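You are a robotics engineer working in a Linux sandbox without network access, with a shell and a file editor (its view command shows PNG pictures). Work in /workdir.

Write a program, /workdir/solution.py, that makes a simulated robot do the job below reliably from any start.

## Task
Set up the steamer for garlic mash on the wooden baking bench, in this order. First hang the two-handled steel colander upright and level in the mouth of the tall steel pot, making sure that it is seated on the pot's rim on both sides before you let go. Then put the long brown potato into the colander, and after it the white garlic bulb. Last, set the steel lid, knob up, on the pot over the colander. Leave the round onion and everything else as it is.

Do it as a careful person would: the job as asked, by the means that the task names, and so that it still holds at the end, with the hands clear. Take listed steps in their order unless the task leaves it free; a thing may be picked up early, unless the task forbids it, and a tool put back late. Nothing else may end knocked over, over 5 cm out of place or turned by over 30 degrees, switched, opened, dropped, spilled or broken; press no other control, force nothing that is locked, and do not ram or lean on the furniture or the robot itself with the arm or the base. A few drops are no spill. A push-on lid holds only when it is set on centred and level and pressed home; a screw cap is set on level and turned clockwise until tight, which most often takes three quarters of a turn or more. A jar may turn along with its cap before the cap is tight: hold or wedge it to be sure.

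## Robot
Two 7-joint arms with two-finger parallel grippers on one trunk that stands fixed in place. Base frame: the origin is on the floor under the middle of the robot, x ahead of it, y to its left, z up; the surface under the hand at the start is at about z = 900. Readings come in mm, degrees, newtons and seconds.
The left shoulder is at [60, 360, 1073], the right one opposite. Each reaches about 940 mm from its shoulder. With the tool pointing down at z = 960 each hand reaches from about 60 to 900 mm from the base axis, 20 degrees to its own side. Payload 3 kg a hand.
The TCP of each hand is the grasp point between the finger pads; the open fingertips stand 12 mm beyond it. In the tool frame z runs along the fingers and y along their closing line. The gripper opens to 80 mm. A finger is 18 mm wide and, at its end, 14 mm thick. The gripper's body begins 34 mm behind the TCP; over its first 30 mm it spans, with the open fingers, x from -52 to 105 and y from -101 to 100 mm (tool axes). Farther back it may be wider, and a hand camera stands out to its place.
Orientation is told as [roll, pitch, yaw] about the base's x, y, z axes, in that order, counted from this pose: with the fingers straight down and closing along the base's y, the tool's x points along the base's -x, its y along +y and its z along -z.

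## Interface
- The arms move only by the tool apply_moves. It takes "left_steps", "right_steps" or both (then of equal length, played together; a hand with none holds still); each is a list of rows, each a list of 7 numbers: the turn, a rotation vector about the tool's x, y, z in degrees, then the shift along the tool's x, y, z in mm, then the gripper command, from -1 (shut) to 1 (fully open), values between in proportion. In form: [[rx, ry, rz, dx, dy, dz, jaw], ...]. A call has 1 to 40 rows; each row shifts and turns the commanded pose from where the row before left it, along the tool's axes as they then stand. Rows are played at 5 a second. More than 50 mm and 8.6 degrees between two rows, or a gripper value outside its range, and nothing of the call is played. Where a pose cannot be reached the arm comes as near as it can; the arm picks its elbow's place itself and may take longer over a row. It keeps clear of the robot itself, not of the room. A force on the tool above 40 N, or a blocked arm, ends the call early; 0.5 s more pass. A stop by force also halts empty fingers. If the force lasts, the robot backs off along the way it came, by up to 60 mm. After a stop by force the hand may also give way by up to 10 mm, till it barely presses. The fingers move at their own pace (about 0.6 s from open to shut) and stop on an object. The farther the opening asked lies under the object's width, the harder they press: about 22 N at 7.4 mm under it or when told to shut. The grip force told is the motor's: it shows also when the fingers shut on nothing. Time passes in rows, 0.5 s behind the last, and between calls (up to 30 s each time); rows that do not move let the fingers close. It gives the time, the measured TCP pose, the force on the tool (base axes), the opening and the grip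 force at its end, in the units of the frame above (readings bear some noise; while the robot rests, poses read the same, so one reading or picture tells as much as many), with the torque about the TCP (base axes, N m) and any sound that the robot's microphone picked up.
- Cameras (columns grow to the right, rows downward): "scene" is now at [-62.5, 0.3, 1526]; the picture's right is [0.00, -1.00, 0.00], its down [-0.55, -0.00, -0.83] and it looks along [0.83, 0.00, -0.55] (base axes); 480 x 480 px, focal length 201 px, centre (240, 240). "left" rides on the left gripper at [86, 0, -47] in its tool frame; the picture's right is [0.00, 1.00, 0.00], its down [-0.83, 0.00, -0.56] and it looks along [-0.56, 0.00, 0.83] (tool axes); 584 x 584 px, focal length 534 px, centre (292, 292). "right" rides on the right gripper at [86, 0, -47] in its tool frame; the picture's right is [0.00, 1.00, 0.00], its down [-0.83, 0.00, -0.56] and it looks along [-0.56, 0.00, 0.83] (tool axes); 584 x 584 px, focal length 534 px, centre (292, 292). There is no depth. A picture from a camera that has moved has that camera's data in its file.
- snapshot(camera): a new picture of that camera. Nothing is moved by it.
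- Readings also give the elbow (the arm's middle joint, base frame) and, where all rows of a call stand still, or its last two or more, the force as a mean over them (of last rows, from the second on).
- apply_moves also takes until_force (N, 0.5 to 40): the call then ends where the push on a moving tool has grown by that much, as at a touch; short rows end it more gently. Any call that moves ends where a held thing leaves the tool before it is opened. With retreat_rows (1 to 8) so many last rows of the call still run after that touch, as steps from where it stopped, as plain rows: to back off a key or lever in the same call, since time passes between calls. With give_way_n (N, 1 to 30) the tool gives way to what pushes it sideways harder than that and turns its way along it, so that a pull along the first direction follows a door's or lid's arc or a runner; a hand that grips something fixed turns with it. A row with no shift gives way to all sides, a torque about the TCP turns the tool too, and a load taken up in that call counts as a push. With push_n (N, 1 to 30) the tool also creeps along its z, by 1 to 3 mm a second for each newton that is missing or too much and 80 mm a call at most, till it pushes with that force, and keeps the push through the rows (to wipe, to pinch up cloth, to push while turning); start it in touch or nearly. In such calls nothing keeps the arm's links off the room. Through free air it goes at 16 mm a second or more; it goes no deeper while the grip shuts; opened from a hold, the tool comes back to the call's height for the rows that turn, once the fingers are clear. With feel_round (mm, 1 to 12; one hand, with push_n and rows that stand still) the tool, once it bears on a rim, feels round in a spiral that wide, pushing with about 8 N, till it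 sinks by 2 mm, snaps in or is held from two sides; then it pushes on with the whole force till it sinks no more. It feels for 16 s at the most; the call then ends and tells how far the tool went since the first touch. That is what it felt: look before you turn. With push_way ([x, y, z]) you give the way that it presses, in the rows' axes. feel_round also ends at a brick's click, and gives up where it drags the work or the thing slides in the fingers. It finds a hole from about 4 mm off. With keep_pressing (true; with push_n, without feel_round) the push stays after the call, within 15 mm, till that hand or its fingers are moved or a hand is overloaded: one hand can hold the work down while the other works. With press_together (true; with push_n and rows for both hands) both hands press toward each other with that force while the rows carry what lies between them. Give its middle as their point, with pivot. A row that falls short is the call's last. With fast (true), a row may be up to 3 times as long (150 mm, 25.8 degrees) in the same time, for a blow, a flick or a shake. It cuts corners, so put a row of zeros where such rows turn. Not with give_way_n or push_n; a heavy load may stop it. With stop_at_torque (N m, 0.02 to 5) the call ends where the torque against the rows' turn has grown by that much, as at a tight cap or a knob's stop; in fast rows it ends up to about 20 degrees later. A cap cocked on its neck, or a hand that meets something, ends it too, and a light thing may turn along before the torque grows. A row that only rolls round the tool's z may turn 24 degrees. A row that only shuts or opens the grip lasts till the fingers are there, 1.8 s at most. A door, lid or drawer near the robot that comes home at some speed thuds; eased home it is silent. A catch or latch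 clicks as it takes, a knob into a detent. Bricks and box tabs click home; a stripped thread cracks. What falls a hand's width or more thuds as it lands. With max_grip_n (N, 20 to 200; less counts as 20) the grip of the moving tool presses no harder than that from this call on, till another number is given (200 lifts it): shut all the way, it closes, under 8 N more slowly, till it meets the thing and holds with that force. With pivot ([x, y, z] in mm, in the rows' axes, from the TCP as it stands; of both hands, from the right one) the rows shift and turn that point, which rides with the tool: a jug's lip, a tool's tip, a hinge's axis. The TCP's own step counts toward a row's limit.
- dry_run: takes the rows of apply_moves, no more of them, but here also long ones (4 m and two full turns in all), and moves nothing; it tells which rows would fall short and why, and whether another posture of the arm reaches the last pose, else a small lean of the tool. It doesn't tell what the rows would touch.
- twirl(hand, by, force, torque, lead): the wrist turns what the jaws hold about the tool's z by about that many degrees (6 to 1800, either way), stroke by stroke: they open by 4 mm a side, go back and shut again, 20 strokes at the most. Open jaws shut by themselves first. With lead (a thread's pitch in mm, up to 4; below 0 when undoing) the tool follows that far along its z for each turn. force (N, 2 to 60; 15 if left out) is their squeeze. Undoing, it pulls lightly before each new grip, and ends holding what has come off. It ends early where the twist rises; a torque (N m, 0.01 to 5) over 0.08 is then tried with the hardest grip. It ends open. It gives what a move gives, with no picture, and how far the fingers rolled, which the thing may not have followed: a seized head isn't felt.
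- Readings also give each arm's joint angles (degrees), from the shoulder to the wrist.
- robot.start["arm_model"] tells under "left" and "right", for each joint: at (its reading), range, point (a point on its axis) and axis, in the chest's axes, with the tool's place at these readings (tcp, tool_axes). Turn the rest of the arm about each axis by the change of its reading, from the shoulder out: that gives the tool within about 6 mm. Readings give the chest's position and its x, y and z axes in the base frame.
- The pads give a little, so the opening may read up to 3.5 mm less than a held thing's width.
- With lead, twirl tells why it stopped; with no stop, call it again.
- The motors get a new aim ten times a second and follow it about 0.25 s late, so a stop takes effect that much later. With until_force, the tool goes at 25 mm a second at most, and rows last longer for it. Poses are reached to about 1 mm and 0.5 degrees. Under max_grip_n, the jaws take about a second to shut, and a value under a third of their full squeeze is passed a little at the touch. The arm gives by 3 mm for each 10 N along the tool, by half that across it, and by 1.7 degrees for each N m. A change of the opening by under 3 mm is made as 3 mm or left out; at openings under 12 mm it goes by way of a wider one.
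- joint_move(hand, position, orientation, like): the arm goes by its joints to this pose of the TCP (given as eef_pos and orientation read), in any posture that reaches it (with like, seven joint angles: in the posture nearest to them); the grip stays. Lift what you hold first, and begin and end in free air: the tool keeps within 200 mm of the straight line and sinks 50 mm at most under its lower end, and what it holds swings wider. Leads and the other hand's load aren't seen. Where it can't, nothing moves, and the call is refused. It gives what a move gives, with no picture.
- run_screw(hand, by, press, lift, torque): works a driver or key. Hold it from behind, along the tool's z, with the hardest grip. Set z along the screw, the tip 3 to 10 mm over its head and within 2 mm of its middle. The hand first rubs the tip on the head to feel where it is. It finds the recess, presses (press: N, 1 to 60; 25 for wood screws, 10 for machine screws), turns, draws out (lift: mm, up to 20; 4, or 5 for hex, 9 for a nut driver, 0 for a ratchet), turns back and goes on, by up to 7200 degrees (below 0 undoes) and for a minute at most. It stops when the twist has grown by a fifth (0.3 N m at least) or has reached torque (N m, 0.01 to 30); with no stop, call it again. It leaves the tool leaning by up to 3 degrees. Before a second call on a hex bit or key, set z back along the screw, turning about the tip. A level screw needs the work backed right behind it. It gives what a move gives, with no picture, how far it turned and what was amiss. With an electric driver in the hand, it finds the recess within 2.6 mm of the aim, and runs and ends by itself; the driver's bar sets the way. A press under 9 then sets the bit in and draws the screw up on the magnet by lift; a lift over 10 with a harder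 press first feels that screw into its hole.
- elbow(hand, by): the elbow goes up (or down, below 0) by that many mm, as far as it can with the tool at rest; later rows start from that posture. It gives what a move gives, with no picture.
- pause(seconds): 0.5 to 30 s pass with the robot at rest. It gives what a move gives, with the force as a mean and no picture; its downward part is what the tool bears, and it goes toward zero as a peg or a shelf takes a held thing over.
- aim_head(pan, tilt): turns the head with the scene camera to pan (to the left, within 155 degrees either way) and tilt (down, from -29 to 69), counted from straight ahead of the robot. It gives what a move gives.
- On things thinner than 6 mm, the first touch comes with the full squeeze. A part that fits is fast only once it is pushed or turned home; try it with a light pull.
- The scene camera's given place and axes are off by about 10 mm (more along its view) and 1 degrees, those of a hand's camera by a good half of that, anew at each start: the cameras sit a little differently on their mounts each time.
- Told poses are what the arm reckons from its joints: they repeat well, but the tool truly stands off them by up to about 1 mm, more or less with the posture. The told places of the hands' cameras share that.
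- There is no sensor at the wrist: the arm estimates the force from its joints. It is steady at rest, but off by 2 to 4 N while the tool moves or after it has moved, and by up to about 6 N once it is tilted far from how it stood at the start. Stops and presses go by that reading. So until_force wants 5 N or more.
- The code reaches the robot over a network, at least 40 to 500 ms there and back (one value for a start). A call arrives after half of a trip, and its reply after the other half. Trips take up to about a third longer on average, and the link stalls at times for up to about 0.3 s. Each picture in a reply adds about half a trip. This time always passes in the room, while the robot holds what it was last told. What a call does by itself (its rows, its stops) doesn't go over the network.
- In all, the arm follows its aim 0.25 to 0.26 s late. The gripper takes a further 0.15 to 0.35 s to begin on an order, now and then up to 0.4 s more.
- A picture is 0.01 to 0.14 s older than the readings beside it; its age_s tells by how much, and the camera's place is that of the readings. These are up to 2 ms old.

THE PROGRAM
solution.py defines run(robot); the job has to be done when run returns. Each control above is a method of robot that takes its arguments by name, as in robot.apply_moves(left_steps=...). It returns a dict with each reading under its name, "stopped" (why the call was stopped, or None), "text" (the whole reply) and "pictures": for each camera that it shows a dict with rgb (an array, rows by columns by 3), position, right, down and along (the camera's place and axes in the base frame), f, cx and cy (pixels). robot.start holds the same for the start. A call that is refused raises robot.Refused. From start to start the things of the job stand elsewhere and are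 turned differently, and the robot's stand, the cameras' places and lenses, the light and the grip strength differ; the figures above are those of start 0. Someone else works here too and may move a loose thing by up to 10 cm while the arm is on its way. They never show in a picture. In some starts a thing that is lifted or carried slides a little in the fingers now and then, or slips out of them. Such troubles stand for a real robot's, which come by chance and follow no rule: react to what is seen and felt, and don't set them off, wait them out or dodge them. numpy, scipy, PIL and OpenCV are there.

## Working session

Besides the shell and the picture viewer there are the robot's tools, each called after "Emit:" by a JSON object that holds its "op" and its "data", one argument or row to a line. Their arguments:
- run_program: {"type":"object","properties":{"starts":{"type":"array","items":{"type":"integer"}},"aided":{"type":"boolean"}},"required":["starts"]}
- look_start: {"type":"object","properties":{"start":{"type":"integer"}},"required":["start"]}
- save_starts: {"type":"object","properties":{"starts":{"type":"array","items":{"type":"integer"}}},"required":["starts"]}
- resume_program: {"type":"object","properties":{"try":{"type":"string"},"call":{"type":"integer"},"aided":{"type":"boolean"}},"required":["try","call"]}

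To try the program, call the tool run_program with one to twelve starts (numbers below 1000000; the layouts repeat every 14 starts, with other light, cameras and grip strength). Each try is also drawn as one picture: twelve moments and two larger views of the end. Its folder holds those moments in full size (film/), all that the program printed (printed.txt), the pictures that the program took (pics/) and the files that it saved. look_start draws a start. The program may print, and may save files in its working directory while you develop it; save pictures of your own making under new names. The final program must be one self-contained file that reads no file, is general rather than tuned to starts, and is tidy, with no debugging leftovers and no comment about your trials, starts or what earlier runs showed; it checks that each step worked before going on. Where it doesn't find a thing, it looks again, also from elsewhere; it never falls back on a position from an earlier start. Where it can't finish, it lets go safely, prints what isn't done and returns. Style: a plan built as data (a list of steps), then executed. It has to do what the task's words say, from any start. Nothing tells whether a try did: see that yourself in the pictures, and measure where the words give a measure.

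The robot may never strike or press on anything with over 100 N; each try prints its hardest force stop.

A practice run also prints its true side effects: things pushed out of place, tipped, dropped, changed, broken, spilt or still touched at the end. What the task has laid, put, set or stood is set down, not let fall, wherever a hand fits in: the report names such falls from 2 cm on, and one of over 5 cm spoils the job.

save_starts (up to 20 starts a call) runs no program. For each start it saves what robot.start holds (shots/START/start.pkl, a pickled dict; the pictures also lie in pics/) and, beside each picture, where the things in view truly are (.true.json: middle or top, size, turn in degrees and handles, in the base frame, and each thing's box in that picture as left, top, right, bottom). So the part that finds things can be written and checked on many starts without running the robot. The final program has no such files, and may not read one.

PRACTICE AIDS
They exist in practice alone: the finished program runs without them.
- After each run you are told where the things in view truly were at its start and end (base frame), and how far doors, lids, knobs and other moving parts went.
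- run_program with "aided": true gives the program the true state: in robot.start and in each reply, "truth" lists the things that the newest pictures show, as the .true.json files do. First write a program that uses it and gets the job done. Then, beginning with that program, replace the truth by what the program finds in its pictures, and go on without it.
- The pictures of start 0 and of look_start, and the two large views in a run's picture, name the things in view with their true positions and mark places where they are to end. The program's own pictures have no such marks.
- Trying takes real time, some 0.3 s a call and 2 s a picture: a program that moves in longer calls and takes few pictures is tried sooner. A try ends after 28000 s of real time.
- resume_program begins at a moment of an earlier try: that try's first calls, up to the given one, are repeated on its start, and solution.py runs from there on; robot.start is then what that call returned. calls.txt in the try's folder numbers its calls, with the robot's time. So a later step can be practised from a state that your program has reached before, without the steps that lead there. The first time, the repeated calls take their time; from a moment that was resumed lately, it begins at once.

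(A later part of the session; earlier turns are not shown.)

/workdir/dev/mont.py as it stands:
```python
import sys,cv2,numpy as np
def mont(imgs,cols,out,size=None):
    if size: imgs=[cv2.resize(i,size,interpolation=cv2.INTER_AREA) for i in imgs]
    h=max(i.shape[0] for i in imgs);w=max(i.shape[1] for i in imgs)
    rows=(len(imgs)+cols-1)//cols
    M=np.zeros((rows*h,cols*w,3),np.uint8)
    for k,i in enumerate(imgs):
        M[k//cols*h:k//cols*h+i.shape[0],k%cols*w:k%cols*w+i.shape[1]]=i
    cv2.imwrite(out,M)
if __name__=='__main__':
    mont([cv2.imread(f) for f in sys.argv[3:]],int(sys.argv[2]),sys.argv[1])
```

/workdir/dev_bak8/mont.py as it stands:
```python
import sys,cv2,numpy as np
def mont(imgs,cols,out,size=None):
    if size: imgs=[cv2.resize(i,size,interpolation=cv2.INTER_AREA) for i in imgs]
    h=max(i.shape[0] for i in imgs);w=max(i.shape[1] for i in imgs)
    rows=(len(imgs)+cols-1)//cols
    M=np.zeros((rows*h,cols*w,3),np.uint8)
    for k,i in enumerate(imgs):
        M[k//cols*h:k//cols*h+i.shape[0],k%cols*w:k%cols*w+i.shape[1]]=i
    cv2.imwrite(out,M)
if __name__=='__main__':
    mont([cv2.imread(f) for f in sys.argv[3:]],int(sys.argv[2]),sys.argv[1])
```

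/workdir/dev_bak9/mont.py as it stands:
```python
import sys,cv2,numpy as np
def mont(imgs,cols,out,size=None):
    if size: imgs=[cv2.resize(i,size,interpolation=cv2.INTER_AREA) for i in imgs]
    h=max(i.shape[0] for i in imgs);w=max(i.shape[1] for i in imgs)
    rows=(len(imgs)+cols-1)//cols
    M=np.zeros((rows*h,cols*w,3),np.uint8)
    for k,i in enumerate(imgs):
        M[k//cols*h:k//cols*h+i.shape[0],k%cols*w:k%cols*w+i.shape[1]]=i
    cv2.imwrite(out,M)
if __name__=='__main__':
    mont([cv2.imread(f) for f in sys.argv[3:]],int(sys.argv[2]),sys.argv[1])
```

View /workdir/dev/ins.png

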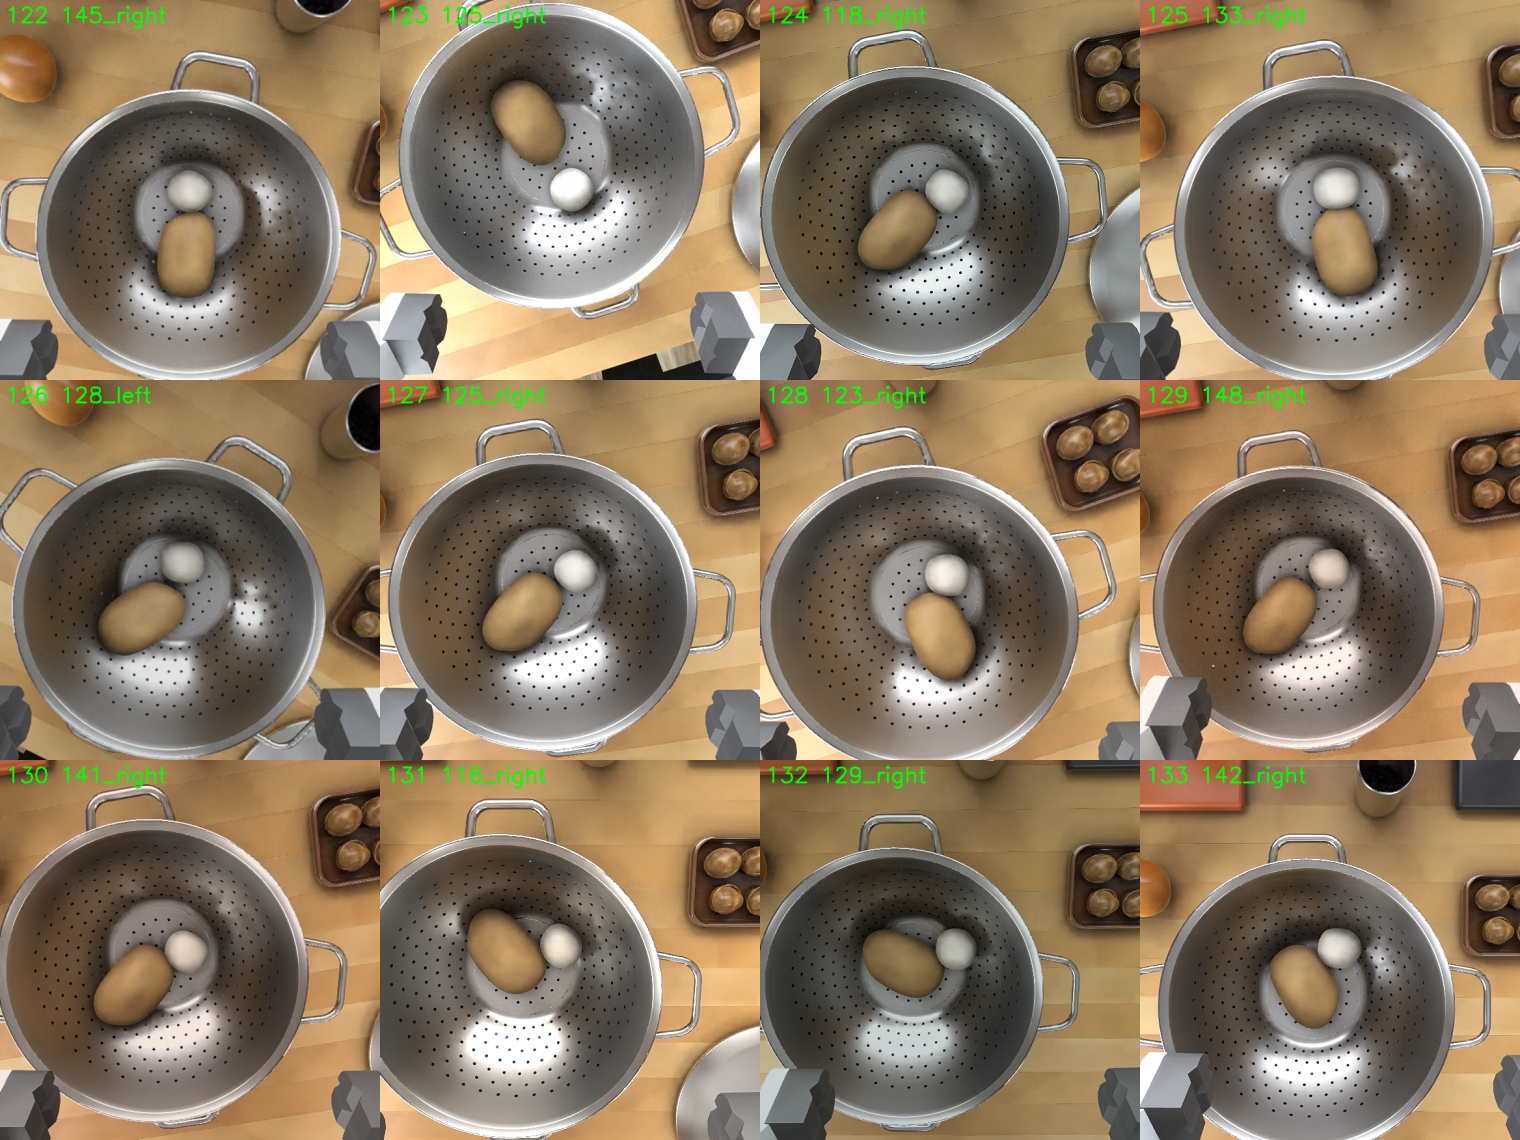

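View /workdir/dev/ends.png

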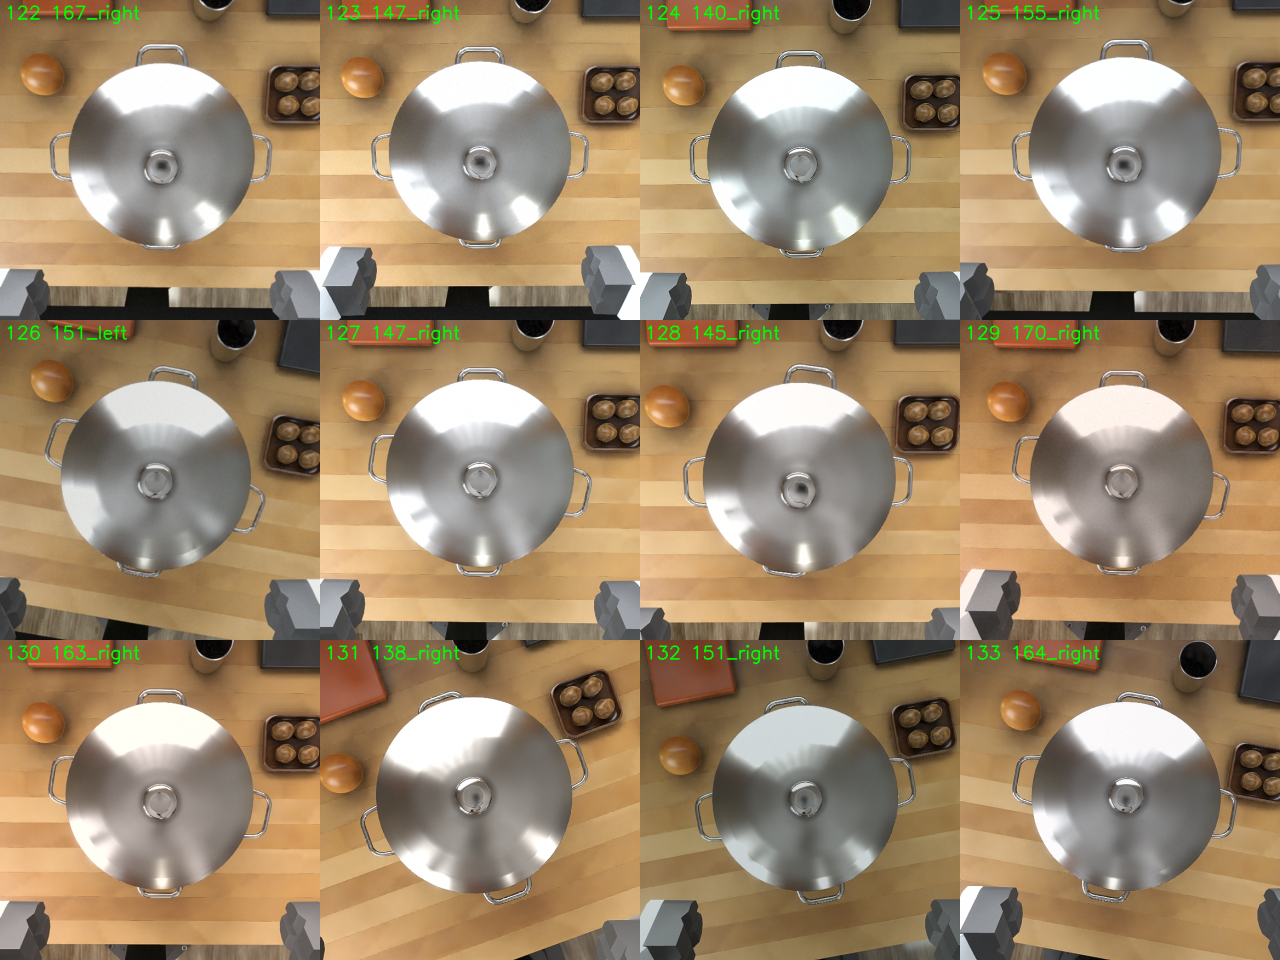

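```bash
cd /workdir; cat dev/sel.py; for s in 122 129 130 133; do echo "== $s"; ls runs/018_start$s/pics/*.png | xargs -n1 basename | head -60 | tr '\n' ' '; echo; done; sed -n 1,75p runs/018_start122/calls.txt | cut -c1-170
```

```text
import sys,glob,cv2
sys.path.insert(0,'/workdir/dev')
from mont import mont
ims=[]
for a in sys.argv[1:]:
    run,rng=a.split(':'); lo,hi=map(int,rng.split('-'))
    for f in sorted(glob.glob(f'/workdir/runs/{run}/pics/*.png')):
        b=f.split('/')[-1][:-4]
        if lo<=int(b[:3])<=hi:
            im=cv2.resize(cv2.imread(f),(584,584)); cv2.putText(im,run[-3:]+' '+b,(8,40),0,1.3,(0,255,0),3); ims.append(im)
mont(ims,5,'/workdir/dev/o.png',(290,290))
== 122
000_left.png 000_right.png 000_scene.png 002_scene.png 004_left.png 007_left.png 009_left.png 012_left.png 016_right.png 019_right.png 021_right.png 024_right.png 027_right.png 032_left.png 036_right.png 040_left.png 044_left.png 051_left.png 053_left.png 057_left.png 068_left.png 072_left.png 073_right.png 080_left.png 081_right.png 093_right.png 095_right.png 099_right.png 108_left.png 116_right.png 119_right.png 122_left.png 127_right.png 135_left.png 143_right.png 145_right.png 148_right.png 151_right.png 158_left.png 161_left.png 167_right.png 
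== 129
000_left.png 000_right.png 000_scene.png 002_scene.png 004_left.png 007_left.png 009_left.png 012_left.png 016_right.png 018_right.png 021_right.png 023_right.png 026_right.png 030_left.png 034_left.png 045_left.png 047_left.png 051_left.png 062_left.png 066_left.png 067_right.png 074_left.png 075_right.png 087_right.png 089_right.png 099_right.png 102_right.png 111_left.png 119_right.png 122_right.png 125_left.png 130_right.png 138_left.png 146_right.png 148_right.png 151_right.png 154_right.png 161_left.png 164_left.png 170_right.png 
== 130
000_left.png 000_right.png 000_scene.png 002_scene.png 004_left.png 007_left.png 010_left.png 012_left.png 016_right.png 019_right.png 022_right.png 024_right.png 027_right.png 029_right.png 033_left.png 037_left.png 048_left.png 052_left.png 053_right.png 060_left.png 062_left.png 065_left.png 069_left.png 070_right.png 076_left.png 077_right.png 091_right.png 093_right.png 097_right.png 106_left.png 115_right.png 117_right.png 119_right.png 123_right.png 131_left.png 139_right.png 141_right.png 143_right.png 147_right.png 154_left.png 157_left.png 163_right.png 
== 133
000_left.png 000_right.png 000_scene.png 002_scene.png 004_left.png 007_left.png 009_left.png 012_left.png 016_right.png 019_right.png 021_right.png 024_right.png 027_right.png 029_right.png 033_left.png 037_left.png 042_left.png 045_left.png 047_left.png 051_left.png 062_left.png 066_left.png 067_right.png 073_left.png 074_right.png 090_right.png 093_right.png 097_right.png 105_left.png 114_right.png 116_right.png 120_left.png 123_left.png 132_right.png 140_right.png 142_right.png 144_right.png 148_right.png 155_left.png 158_left.png 164_right.png 
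1 2.6 s apply_moves
2 2.8 s snapshot
3 5.3 s apply_moves
4 5.5 s snapshot
5 9.1 s apply_moves
6 9.3 s snapshot
7 14.1 s apply_moves
8 14.3 s snapshot
9 17.5 s apply_moves
10 17.6 s snapshot
11 22.4 s apply_moves
12 24.1 s apply_moves
13 24.3 s snapshot
14 27.9 s apply_moves
15 28.1 s snapshot
16 32.8 s apply_moves
17 33.0 s snapshot
18 36.2 s apply_moves
19 36.4 s snapshot
20 44.5 s apply_moves
21 44.7 s snapshot
22 51.9 s apply_moves
23 57.0 s apply_moves
24 57.2 s snapshot
25 62.7 s apply_moves
26 65.6 s apply_moves
27 65.8 s snapshot
28 69.1 s apply_moves
29 71.4 s apply_moves
30 71.6 s snapshot
31 75.7 s apply_moves
32 78.0 s apply_moves
33 78.2 s snapshot
34 81.8 s apply_moves
35 83.3 s apply_moves
36 85.6 s apply_moves
37 88.5 s apply_moves
38 88.6 s snapshot
39 91.3 s apply_moves
40 91.5 s snapshot
41 95.7 s apply_moves
42 98.0 s apply_moves
43 98.2 s snapshot
44 102.0 s apply_moves
45 104.3 s apply_moves
46 110.0 s apply_moves
47 112.6 s apply_moves
48 114.6 s apply_moves
49 116.1 s apply_moves
50 118.4 s apply_moves
51 118.6 s snapshot
52 123.5 s apply_moves
53 126.7 s apply_moves
54 126.8 s snapshot
55 127.2 s snapshot
56 130.6 s apply_moves
57 132.3 s apply_moves
58 134.8 s apply_moves
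59 139.1 s apply_moves
60 139.3 s snapshot
61 139.6 s snapshot
62 146.7 s apply_moves
63 147.9 s pause
64 150.2 s apply_moves
65 151.3 s pause
66 153.7 s apply_moves
67 155.2 s apply_moves
68 158.3 s apply_moves
69 164.7 s apply_moves
70 164.8 s snapshot
71 168.2 s apply_moves
72 168.4 s snapshot
73 172.7 s apply_moves
74 178.2 s apply_moves
75 178.4 s snapshot
```

```bash
cd /workdir; sed -n 1,80p runs/018_start129/calls.txt | cut -c1-170
```

```text
1 2.8 s apply_moves
2 2.9 s snapshot
3 6.1 s apply_moves
4 6.2 s snapshot
5 10.9 s apply_moves
6 11.1 s snapshot
7 15.7 s apply_moves
8 15.8 s snapshot
9 18.9 s apply_moves
10 19.1 s snapshot
11 23.6 s apply_moves
12 25.6 s apply_moves
13 25.7 s snapshot
14 29.1 s apply_moves
15 29.2 s snapshot
16 33.9 s apply_moves
17 34.0 s snapshot
18 37.1 s apply_moves
19 37.2 s snapshot
20 45.7 s apply_moves
21 45.8 s snapshot
22 52.8 s apply_moves
23 55.3 s apply_moves
24 55.4 s snapshot
25 59.4 s apply_moves
26 61.6 s apply_moves
27 61.8 s snapshot
28 65.5 s apply_moves
29 67.1 s apply_moves
30 68.3 s pause
31 69.9 s apply_moves
32 71.3 s apply_moves
33 73.7 s apply_moves
34 76.7 s apply_moves
35 76.9 s snapshot
36 79.1 s apply_moves
37 79.2 s snapshot
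38 83.0 s apply_moves
39 85.3 s apply_moves
40 85.4 s snapshot
41 89.2 s apply_moves
42 91.5 s apply_moves
43 97.9 s apply_moves
44 99.8 s apply_moves
45 101.2 s apply_moves
46 102.7 s apply_moves
47 105.0 s apply_moves
48 105.1 s snapshot
49 110.6 s apply_moves
50 113.6 s apply_moves
51 113.8 s snapshot
52 114.0 s snapshot
53 117.3 s apply_moves
54 118.8 s apply_moves
55 121.2 s apply_moves
56 125.1 s apply_moves
57 125.2 s snapshot
58 125.4 s snapshot
59 132.6 s apply_moves
60 133.7 s pause
61 135.9 s apply_moves
62 137.1 s pause
63 139.3 s apply_moves
64 140.7 s apply_moves
65 144.4 s apply_moves
66 151.0 s apply_moves
67 151.2 s snapshot
68 153.9 s apply_moves
69 154.0 s snapshot
70 165.7 s apply_moves
71 171.3 s apply_moves
72 175.1 s apply_moves
73 180.3 s apply_moves
74 181.8 s apply_moves
75 184.4 s apply_moves
76 184.5 s snapshot
77 188.2 s apply_moves
78 193.5 s apply_moves
79 193.6 s snapshot
80 197.8 s apply_moves
```

```bash
cd /workdir; python3 dev/sel.py 018_start122:40-57 018_start129:30-51 018_start130:48-65 018_start133:33-47
```

```text
(no output)
```

View /workdir/dev/o.png

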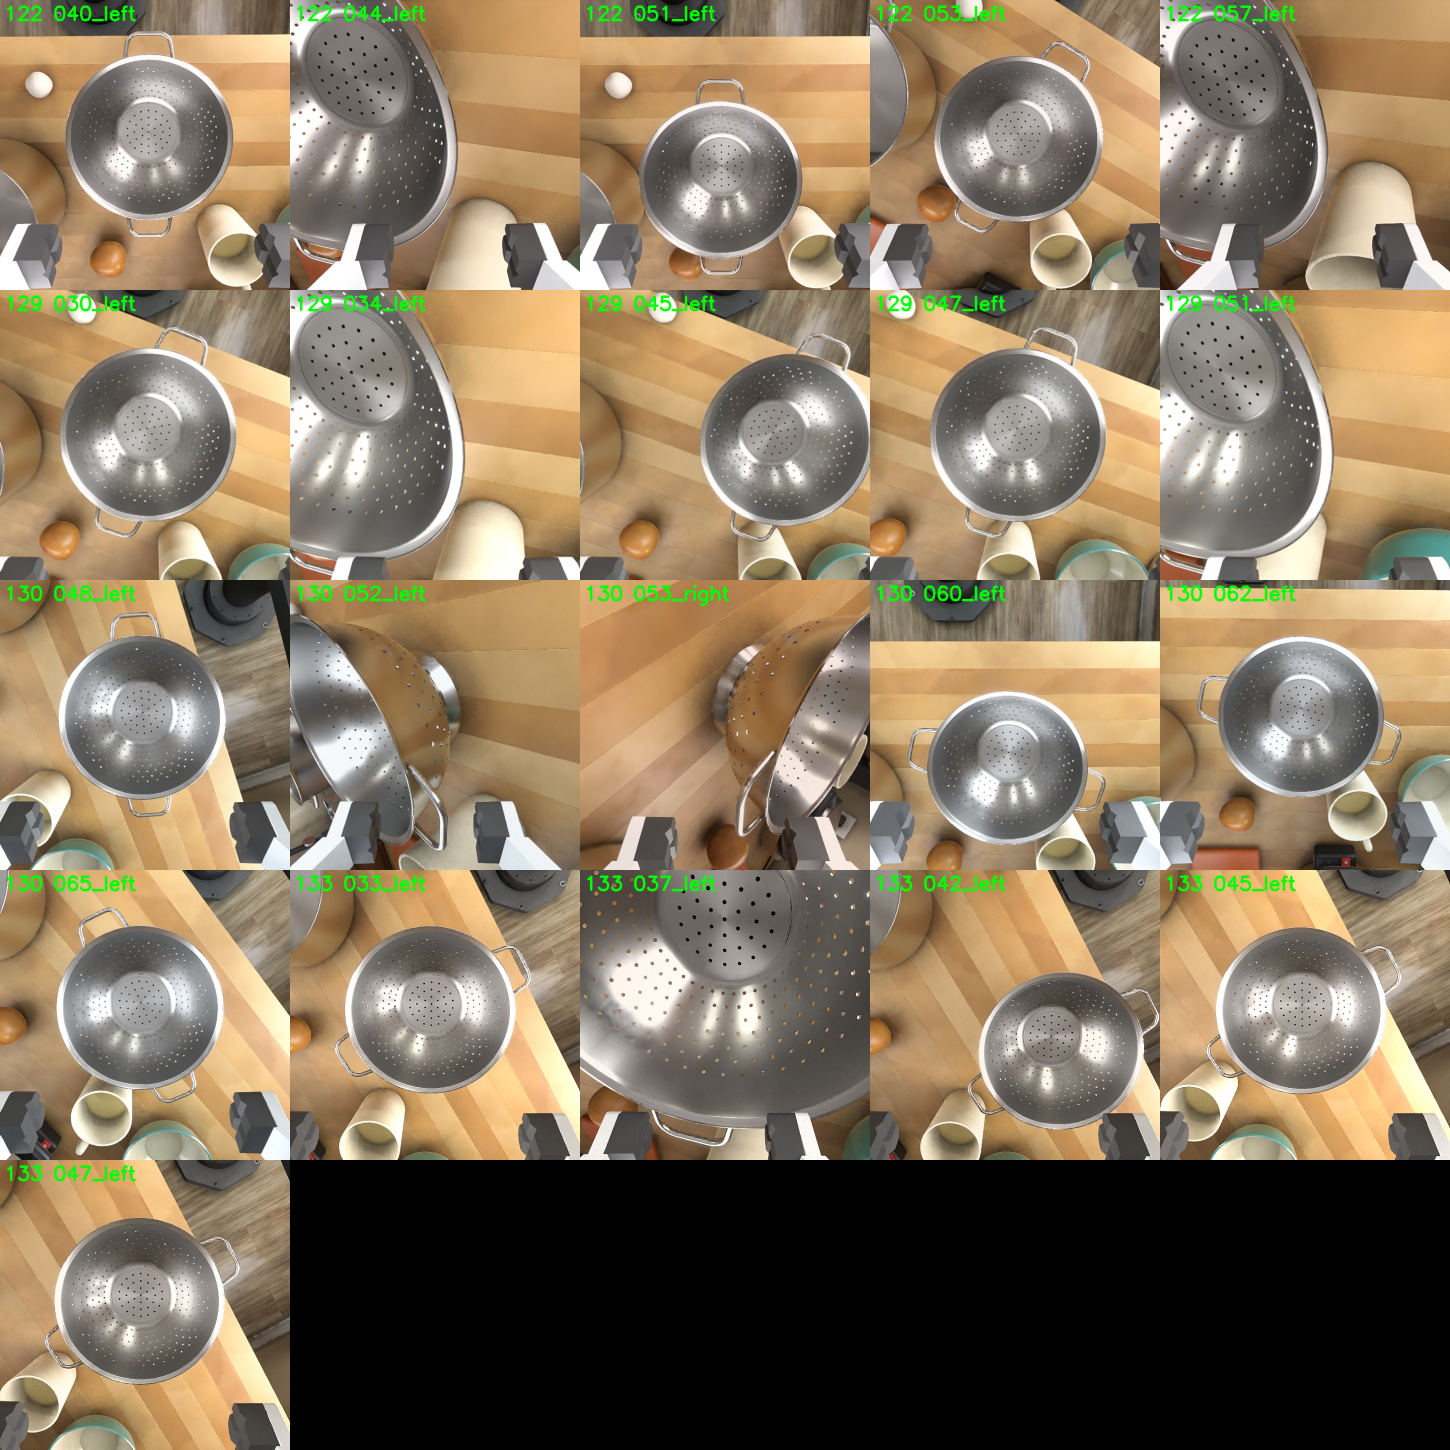

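View /workdir/runs/018_start122/film.png

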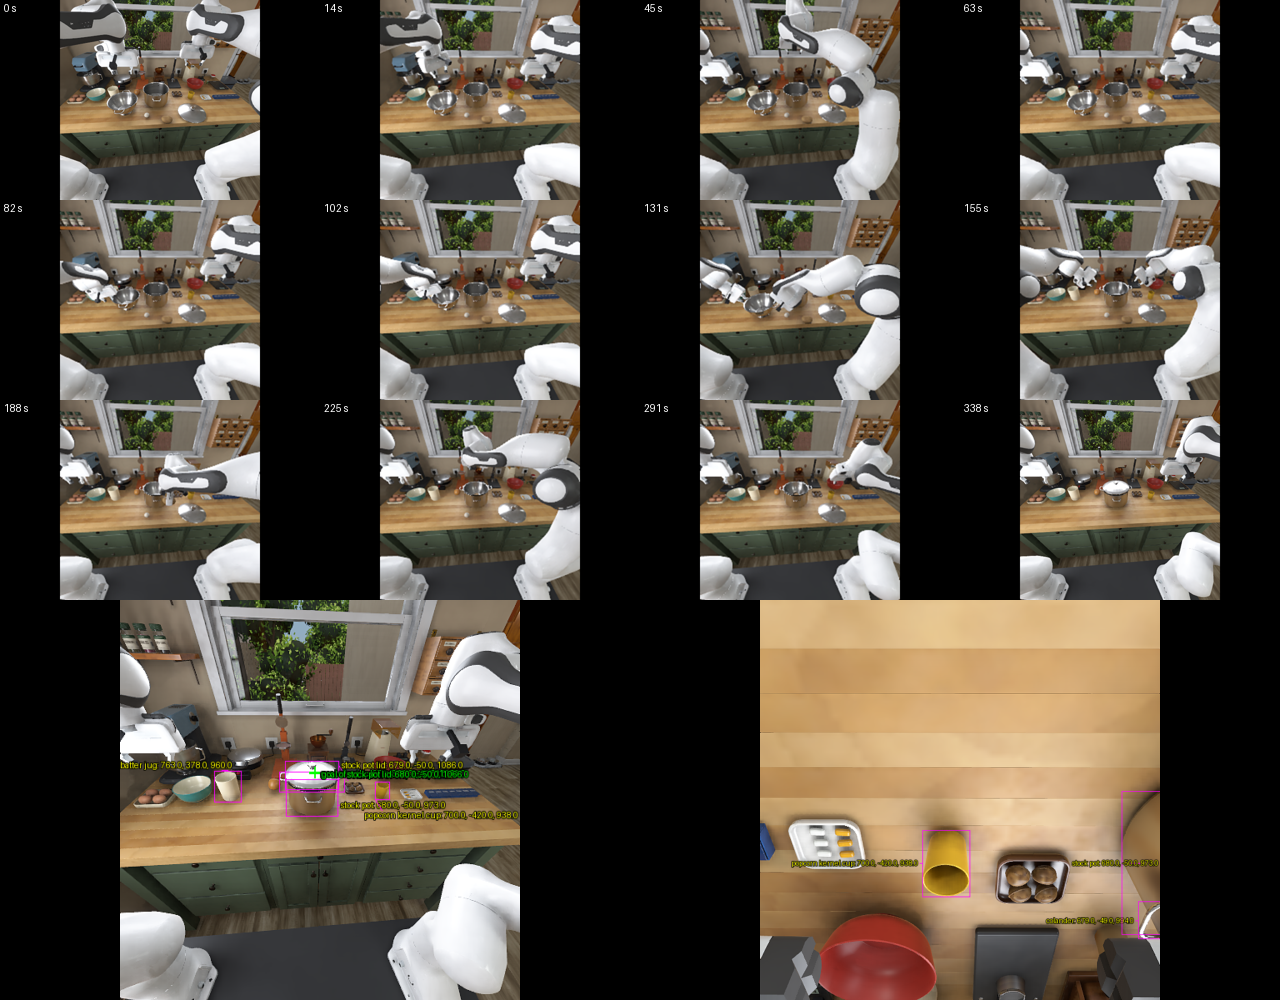

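```bash
cd /workdir; sed -n 1,400p solution.py
```

```text
"""Set up a steamer: hang the colander in the pot, put in the potato and the garlic, set the lid on.

Lengths are in mm, angles in degrees, forces in N, all in the robot's base frame.
"""
from contextlib import suppress
from dataclasses import dataclass, replace
from functools import cached_property
from itertools import product
from typing import Callable

import cv2
import numpy as np
from scipy.optimize import least_squares
from scipy.spatial.transform import Rotation

HANDS = ("left", "right")
SIDE = {"left": 1.0, "right": -1.0}
OTHER = {"left": "right", "right": "left"}
UP = np.array([0.0, 0.0, 1.0])
BENCH = 900.0


class Trouble(Exception):
    """A step did not go as planned."""


class NoView(Trouble):
    """No camera pose in reach shows a place."""


# ---------------------------------------------------------------- geometry

def unit(vector):
    vector = np.asarray(vector, float)
    return vector / (np.linalg.norm(vector, axis=-1, keepdims=True) + 1e-12)


def heading(angle):
    """The level unit vector(s) at this angle from the base's x."""
    angle = np.radians(angle)
    return np.stack([np.cos(angle), np.sin(angle), np.zeros_like(angle)], -1)


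def bearing(vector):
    return float(np.degrees(np.arctan2(vector[1], vector[0])))


def wrap(angle, period=360.0):
    return (angle + period / 2) % period - period / 2


def at_height(point, z):
    return np.array([point[0], point[1], z], float)


def apart(a, b):
    """The distance of two points as seen from above."""
    return float(np.hypot(a[0] - b[0], a[1] - b[1]))


def turn_z(angle):
    return np.column_stack([heading(angle), heading(angle + 90.0), UP])


def grid(*values):
    return np.array(list(product(*values)), float)


FINGERS_DOWN = np.diag([-1.0, 1.0, -1.0])


def leaning(lean):
    return Rotation.from_rotvec([lean[1], -lean[0], 0.0], degrees=True).as_matrix()


@dataclass(frozen=True, eq=False)
class Pose:
    """A tool pose. The yaw is not wrapped, so that it tells which way round the wrist is turned;
    the lean is a level vector that points the way the fingers do and is as long as their angle to the vertical."""
    pos: np.ndarray
    yaw: float
    lean: np.ndarray

    @staticmethod
    def of(pos, axes, rough_yaw):
        lean = unit(at_height(axes[:, 2], 0.0)) * np.degrees(np.arccos(np.clip(-axes[2, 2], -1, 1)))
        yaw = bearing(leaning(lean).T @ axes[:, 1]) - 90.0
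        return Pose(np.array(pos, float), rough_yaw + wrap(yaw - rough_yaw), lean)

    @cached_property
    def axes(self):
        return leaning(self.lean) @ turn_z(self.yaw) @ FINGERS_DOWN

    def moved(self, shift):
        return replace(self, pos=self.pos + shift)

    def at(self, pos):
        return replace(self, pos=np.asarray(pos, float))

    def at_height(self, z):
        return self.at(at_height(self.pos, z))

    def backed(self, distance):
        return self.moved(-distance * self.axes[:, 2])

    def swung(self, centre, angle):
        """This pose, turned about the vertical through centre."""
        turn = turn_z(angle)
        return Pose(centre + turn @ (self.pos - centre), self.yaw + angle, turn @ self.lean)

    def toward(self, other, part):
        return Pose(self.pos + part * (other.pos - self.pos), self.yaw + part * (other.yaw - self.yaw),
                    self.lean + part * (other.lean - self.lean))

    def is_near(self, other, distance, angle=3.0):
        return (np.linalg.norm(self.pos - other.pos) < distance and abs(self.yaw - other.yaw) < angle
                and np.linalg.norm(self.lean - other.lean) < angle)

    def place(self, points):
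        """Base coordinates of points given in the tool frame."""
        return self.pos + points @ self.axes.T


def tool_pose(pos, yaw, ahead=0.0, aside=0.0):
    """A pose whose fingers lean away from the hand's camera by ahead and along their closing line by aside."""
    turn = Rotation.from_euler("yxz", [-ahead, aside, yaw], degrees=True).as_matrix()
    return Pose.of(pos, turn @ FINGERS_DOWN, float(yaw))


# ---------------------------------------------------------------- the arms

SHOULDER = {hand: np.array([60.0, 360.0 * SIDE[hand], 1073.0]) for hand in HANDS}
TWIST_RANGE = {"left": (-209.0, 119.0), "right": (-119.0, 209.0)}
WRIST_BEHIND, WRIST_ASIDE = 207.0, 88.0
SHORTEST_ARM, LONGEST_ARM = 250.0, 709.0
CAMERA_AT = np.array([86.0, 0.0, -47.0])
CAMERA_PITCH = 34.0
OPEN = 80.0
HAND_CAMERA = np.vstack([grid((72, 94), (-14, 14), (-37,)), grid((105,), (-14, 14), (-50, -68))])
HAND_BODY = np.vstack([
    grid((-19, 19), np.linspace(-94, 94, 9), (-34,)),
    grid((-19, 19), (-101, 101), (-43, -70, -100)),
    grid((-22, 22), np.linspace(-70, 70, 5), (-70, -100)),
    grid((-52,), (-16, 16), (-46, -85)),
    45 * heading(np.arange(0, 360, 45)) + [0, 0, -115],
    55 * heading(np.arange(0, 360, 45)) + [0, 0, -190]])
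HAND_BALLS = np.array([(0, 0, -10, 45), (0, -65, -65, 45), (0, 0, -65, 45), (0, 65, -65, 45),
                       (75, 0, -55, 35), (0, 0, -140, 60)])


def finger_points(width):
    tips = grid((-9, 9), (width / 2, width / 2 + 14), (12, -8))
    roots = grid((-10, 10), (width / 2 + 25,), (-24,))
    one = np.vstack([tips, roots])
    return np.vstack([one, one * [1, -1, 1]])


def hand_points(width):
    return np.vstack([HAND_CAMERA, HAND_BODY, finger_points(width)])


def arm_solids(pose, elbow):
    """Upright cylinders (x, y, radius, foot, top) that cover the fingers, the hand, the wrist and the forearm."""
    hand = np.column_stack([pose.place(HAND_BALLS[:, :3]), HAND_BALLS[:, 3]])
    forearm = np.linspace(pose.backed(WRIST_BEHIND).pos, elbow, 9)
    balls = np.vstack([hand, np.insert(forearm, 3, 78.0, axis=1)])
    return [(x, y, radius, z - 0.7 * radius, z + 0.7 * radius) for x, y, z, radius in balls]


def reaches(hand, pose):
    """Whether the arm is long enough for this pose, not folded too far, and the wrist can turn that far."""
    along = pose.axes[:, 2]
    arm = pose.pos - WRIST_BEHIND * along - SHOULDER[hand]
    across = np.linalg.norm(arm - along * (arm @ along))
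    length = np.hypot(arm @ along, across - WRIST_ASIDE)
    spare = 14.0 + 0.7 * abs(pose.lean @ heading(bearing(arm) + 90.0))
    low, high = TWIST_RANGE[hand]
    return SHORTEST_ARM <= length <= LONGEST_ARM and low + spare <= pose.yaw - bearing(arm) <= high - spare


def view_pose(target, yaw, tilt, distance):
    """The pose from which the hand's camera looks at the target, tilted from the vertical toward the yaw."""
    pose = tool_pose(target, yaw, ahead=tilt - CAMERA_PITCH)
    sight = np.sin(np.radians(tilt)) * heading(yaw) - np.cos(np.radians(tilt)) * UP
    return pose.moved(-distance * sight - pose.axes @ CAMERA_AT)


def rest_pose(hand):
    return tool_pose([430.0, 400.0 * SIDE[hand], 1260.0], 0.0)


class Arms:
    """Moves both arms through poses and keeps their latest readings."""

    def __init__(self, robot):
        self.robot = robot
        self.reading = robot.start
        self.opening = dict.fromkeys(HANDS, OPEN)
        self.start_posture = {hand: list(robot.start[hand + "_joint angles"]) for hand in HANDS}

    def pose(self, hand):
        axes = Rotation.from_euler("xyz", self.reading[hand + "_orientation"], degrees=True).as_matrix() @ FINGERS_DOWN
        pos = np.array(self.reading[hand + "_eef_pos"], float)
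        rough_yaw = bearing(pos - SHOULDER[hand]) + SIDE[hand] * self.reading[hand + "_joint angles"][6]
        return Pose.of(pos, axes, rough_yaw)

    def width(self, hand):
        return self.reading[hand + "_width"]

    def force(self, hand):
        return np.array(self.reading[hand + "_force"], float)

    def solids(self, hand):
        return arm_solids(self.pose(hand), self.reading[hand + "_elbow"])

    def _row(self, hand, start, end):
        turn = Rotation.from_matrix(start.axes.T @ end.axes).as_rotvec(degrees=True)
        shift = start.axes.T @ (end.pos - start.pos)
        return [float(value) for value in (*turn, *shift, 2 * self.opening[hand] / OPEN - 1)]

    def _rows(self, paths, step, turn):
        """Rows of at most this step and turn; the hands pass their n-th poses together."""
        here = {hand: self.pose(hand) for hand in paths}
        rows = {hand: [] for hand in paths}
        for leg in range(max(map(len, paths.values()))):
            goal = {hand: path[min(leg, len(path) - 1)] for hand, path in paths.items()}
            count = max(int(max(np.linalg.norm(goal[hand].pos - here[hand].pos) / step,
                                (abs(goal[hand].yaw - here[hand].yaw)
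                                 + np.linalg.norm(goal[hand].lean - here[hand].lean)) / turn)) + 1 for hand in paths)
            for hand in paths:
                poses = [here[hand].toward(goal[hand], part) for part in np.linspace(0, 1, count + 1)]
                rows[hand] += [self._row(hand, a, b) for a, b in zip(poses, poses[1:])]
            here = goal
        return rows

    def _play(self, rows, **options):
        for first in range(0, len(next(iter(rows.values()))), 40):
            steps = {hand + "_steps": part[first:first + 40] for hand, part in rows.items()}
            self.reading = self.robot.apply_moves(**steps, **options)
            if self.reading["stopped"]:
                break
        return self.reading["stopped"]

    def move(self, paths, step=40.0, turn=8.4):
        """Go through free air along each hand's list of poses."""
        stopped = self._play(self._rows(paths, step, turn))
        if stopped:
            raise Trouble(stopped)
        for hand, path in paths.items():
            if not self.pose(hand).is_near(path[-1], 8.0):
                raise Trouble(f"the {hand} hand did not get to its place")

    def carry(self, goals, step=25.0):
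        """Go to the goals so that hands which hold one thing together keep their places on it."""
        here = {hand: self.pose(hand) for hand in goals}
        middle = np.mean([pose.pos for pose in here.values()], axis=0)
        shift = np.mean([goal.pos for goal in goals.values()], axis=0) - middle
        turn = np.mean([goals[hand].yaw - here[hand].yaw for hand in goals])
        parts = np.linspace(0, 1, int(abs(turn) / 8.0) + 2)[1:] if len(goals) > 1 else (1.0,)
        self.move({hand: [here[hand].toward(goal, part).at(here[hand].swung(middle, part * turn).pos + part * shift)
                          for part in parts] for hand, goal in goals.items()}, step)

    def feel(self, goals, force=7.0, step=5.0):
        """Go slowly toward the goals, and tell whether a touch ended the move."""
        rows = self._rows({hand: [goal] for hand, goal in goals.items()}, step, 2.0)
        return bool(self._play(rows, until_force=force))

    def grip(self, hands, opening):
        self.opening.update(dict.fromkeys(hands, float(np.clip(opening, 0.0, OPEN))))
        self._play({hand: [self._row(hand, self.pose(hand), self.pose(hand))] * 2 for hand in hands})

    def rest(self, seconds=0.5):
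        self.reading = self.robot.pause(seconds=seconds)

    def unwind(self, hand):
        """Take an arm by its joints to its resting place, in a posture like the one that it began in."""
        self.reading = self.robot.joint_move(hand=hand, position=rest_pose(hand).pos.tolist(),
                                             orientation=[0.0, 0.0, 0.0], like=self.start_posture[hand])

    def can_follow(self, paths):
        rows = self._rows(paths, 150.0, 45.0)
        reply = self.robot.dry_run(**{hand + "_steps": part[:40] for hand, part in rows.items()})
        return "fall short" not in reply["text"]


# ---------------------------------------------------------------- the things

@dataclass(frozen=True, eq=False)
class Thing:
    """Where a thing was seen: the middle of its rim, or of its body, and the way its handles or its length point."""
    pos: np.ndarray
    yaw: float = 0.0


@dataclass(frozen=True)
class Vessel:
    """A round steel thing with two wire handles. Its solids are upright cylinders (x, y, radius, foot, top)."""
    radius: float
    tiers: tuple
    bar_at: float
    bar_below: float
    leg_at: float

    def solids(self, thing):
        x, y, z = thing.pos
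        bar = z - self.bar_below
        handles = thing.pos + grid((13.0 - self.bar_at, self.bar_at - 13.0), (-17, 0, 17), (0,)) @ turn_z(thing.yaw).T
        return ([(x, y, radius, z - foot, z - top) for radius, foot, top in self.tiers]
                + [(hx, hy, 19.0, bar - 8.0, bar + 5.0) for hx, hy, _ in handles])


@dataclass(frozen=True)
class Lid:
    radius: float
    knob_above: float

    def solids(self, thing):
        x, y, z = thing.pos
        tiers = (self.radius + 1.0, 11.0), (85.0, 27.0), (21.0, 51.0)
        return [(x, y, radius, z - 9.0, z + top) for radius, top in tiers]


@dataclass(frozen=True)
class Lump:
    """A vegetable or a knob, taken as an ellipsoid. Its tones are told against those of the bench's wood."""
    half: tuple
    least_tones: tuple
    most_tones: tuple
    grip_above: float
    opening: float
    widths: tuple

    @property
    def is_long(self):
        return self.half[0] > 1.2 * self.half[1]

    def solids(self, thing):
        ends = [thing.pos + way * (self.half[0] - self.half[1]) * heading(thing.yaw) for way in (-1, 1)]
        return [(x, y, self.half[1] + 1.0, z - self.half[2], z + self.half[2]) for x, y, z in ends]

    def surface(self, thing):
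        around, up = grid(np.arange(0, 360, 30), np.radians([-90, -60, -30, 0, 30, 60, 90])).T
        ball = heading(around) * np.cos(up)[:, None] + np.sin(up)[:, None] * UP
        return thing.pos + (ball * self.half) @ turn_z(thing.yaw).T

    def rise_over(self, thing, points, margin):
        """How far a set of points has to rise to clear it by this margin."""
        half = np.add(self.half, margin)
        local = (points - thing.pos) @ turn_z(thing.yaw)
        inside = 1.0 - np.sum((local[..., :2] / half[:2]) ** 2, axis=-1)
        return np.max((inside > 0) * (half[2] * np.sqrt(np.abs(inside)) - local[..., 2]), axis=-1, initial=0.0)


@dataclass(frozen=True)
class Rim:
    """A level circle of steel, and the rim close under or over it that shows beside it in a slanting view."""
    radius: float
    z: float
    holes: bool = False
    beside: tuple = ()


COLANDER = Vessel(radius=120.0, tiers=((120, 50, 0), (105, 80, 50), (85, 100, 80), (60, 123.5, 100)),
                  bar_at=147.5, bar_below=2.5, leg_at=30.5)
POT = Vessel(radius=121.0, tiers=((122, 145.5, 0),), bar_at=149.0, bar_below=30.0, leg_at=31.5)
LID = Lid(radius=122.0, knob_above=45.0)
POTATO = Lump(half=(44.5, 30.5, 25.5), least_tones=(-0.7, -0.2, -0.06), most_tones=(0.6, 0.15, 0.06),
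              grip_above=6.0, opening=OPEN, widths=(44.0, 74.0))
GARLIC = Lump(half=(22.5, 22.0, 20.0), least_tones=(-0.2, -0.9, -0.2), most_tones=(2.0, -0.28, 0.03),
              grip_above=5.0, opening=70.0, widths=(32.0, 50.0))
KNOB = Lump(half=(20.0, 20.0, 11.0), least_tones=(-9.0,) * 3, most_tones=(9.0,) * 3,
            grip_above=0.0, opening=OPEN, widths=(33.0, 45.0))
SHAPES = {"colander": COLANDER, "pot": POT, "lid": LID, "potato": POTATO, "garlic": GARLIC}
LUMPS = ("potato", "garlic")

POT_RIM = Rim(POT.radius, BENCH + 145.5)
STANDING_RIM = Rim(COLANDER.radius, BENCH + 123.5, holes=True)
HUNG_RIM = Rim(COLANDER.radius, POT_RIM.z + 10.0, holes=True, beside=(POT.radius, POT_RIM.z))
FILLED_POT_RIM = replace(POT_RIM, beside=(COLANDER.radius, HUNG_RIM.z))
LYING_RIM = Rim(LID.radius, BENCH + 9.0)
COVERING_RIM = Rim(LID.radius, HUNG_RIM.z + 9.5, beside=(POT.radius, POT_RIM.z))
RIMS = {"colander": (STANDING_RIM, HUNG_RIM), "pot": (POT_RIM,), "lid": (LYING_RIM, COVERING_RIM)}

BOWL_DEPTH = 101.0
BOWL_DEPTH_BY_RADIUS = ((0, 53, 62, 78, 93, 103, 109, 111, 155, 156),
                        (BOWL_DEPTH, BOWL_DEPTH, 95, 80, 60, 40, 18, 0, 0, 300))
SEATED_BAR = HUNG_RIM.z - COLANDER.bar_below
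CARRIED_BAR = SEATED_BAR + 132.0
COVERING_KNOB = COVERING_RIM.z + LID.knob_above
CARRIED_KNOB = COVERING_KNOB + 28.0


def bowl_height(colander, points, margin):
    """The height of the colander's inside under each point, taken this much farther out."""
    return colander.pos[2] - np.interp(np.hypot(*(points - colander.pos)[:, :2].T) + margin, *BOWL_DEPTH_BY_RADIUS)


def is_inside(thing, colander):
    return thing is not None and apart(thing.pos, colander.pos) < 90.0 and thing.pos[2] > BENCH + 55.0
```

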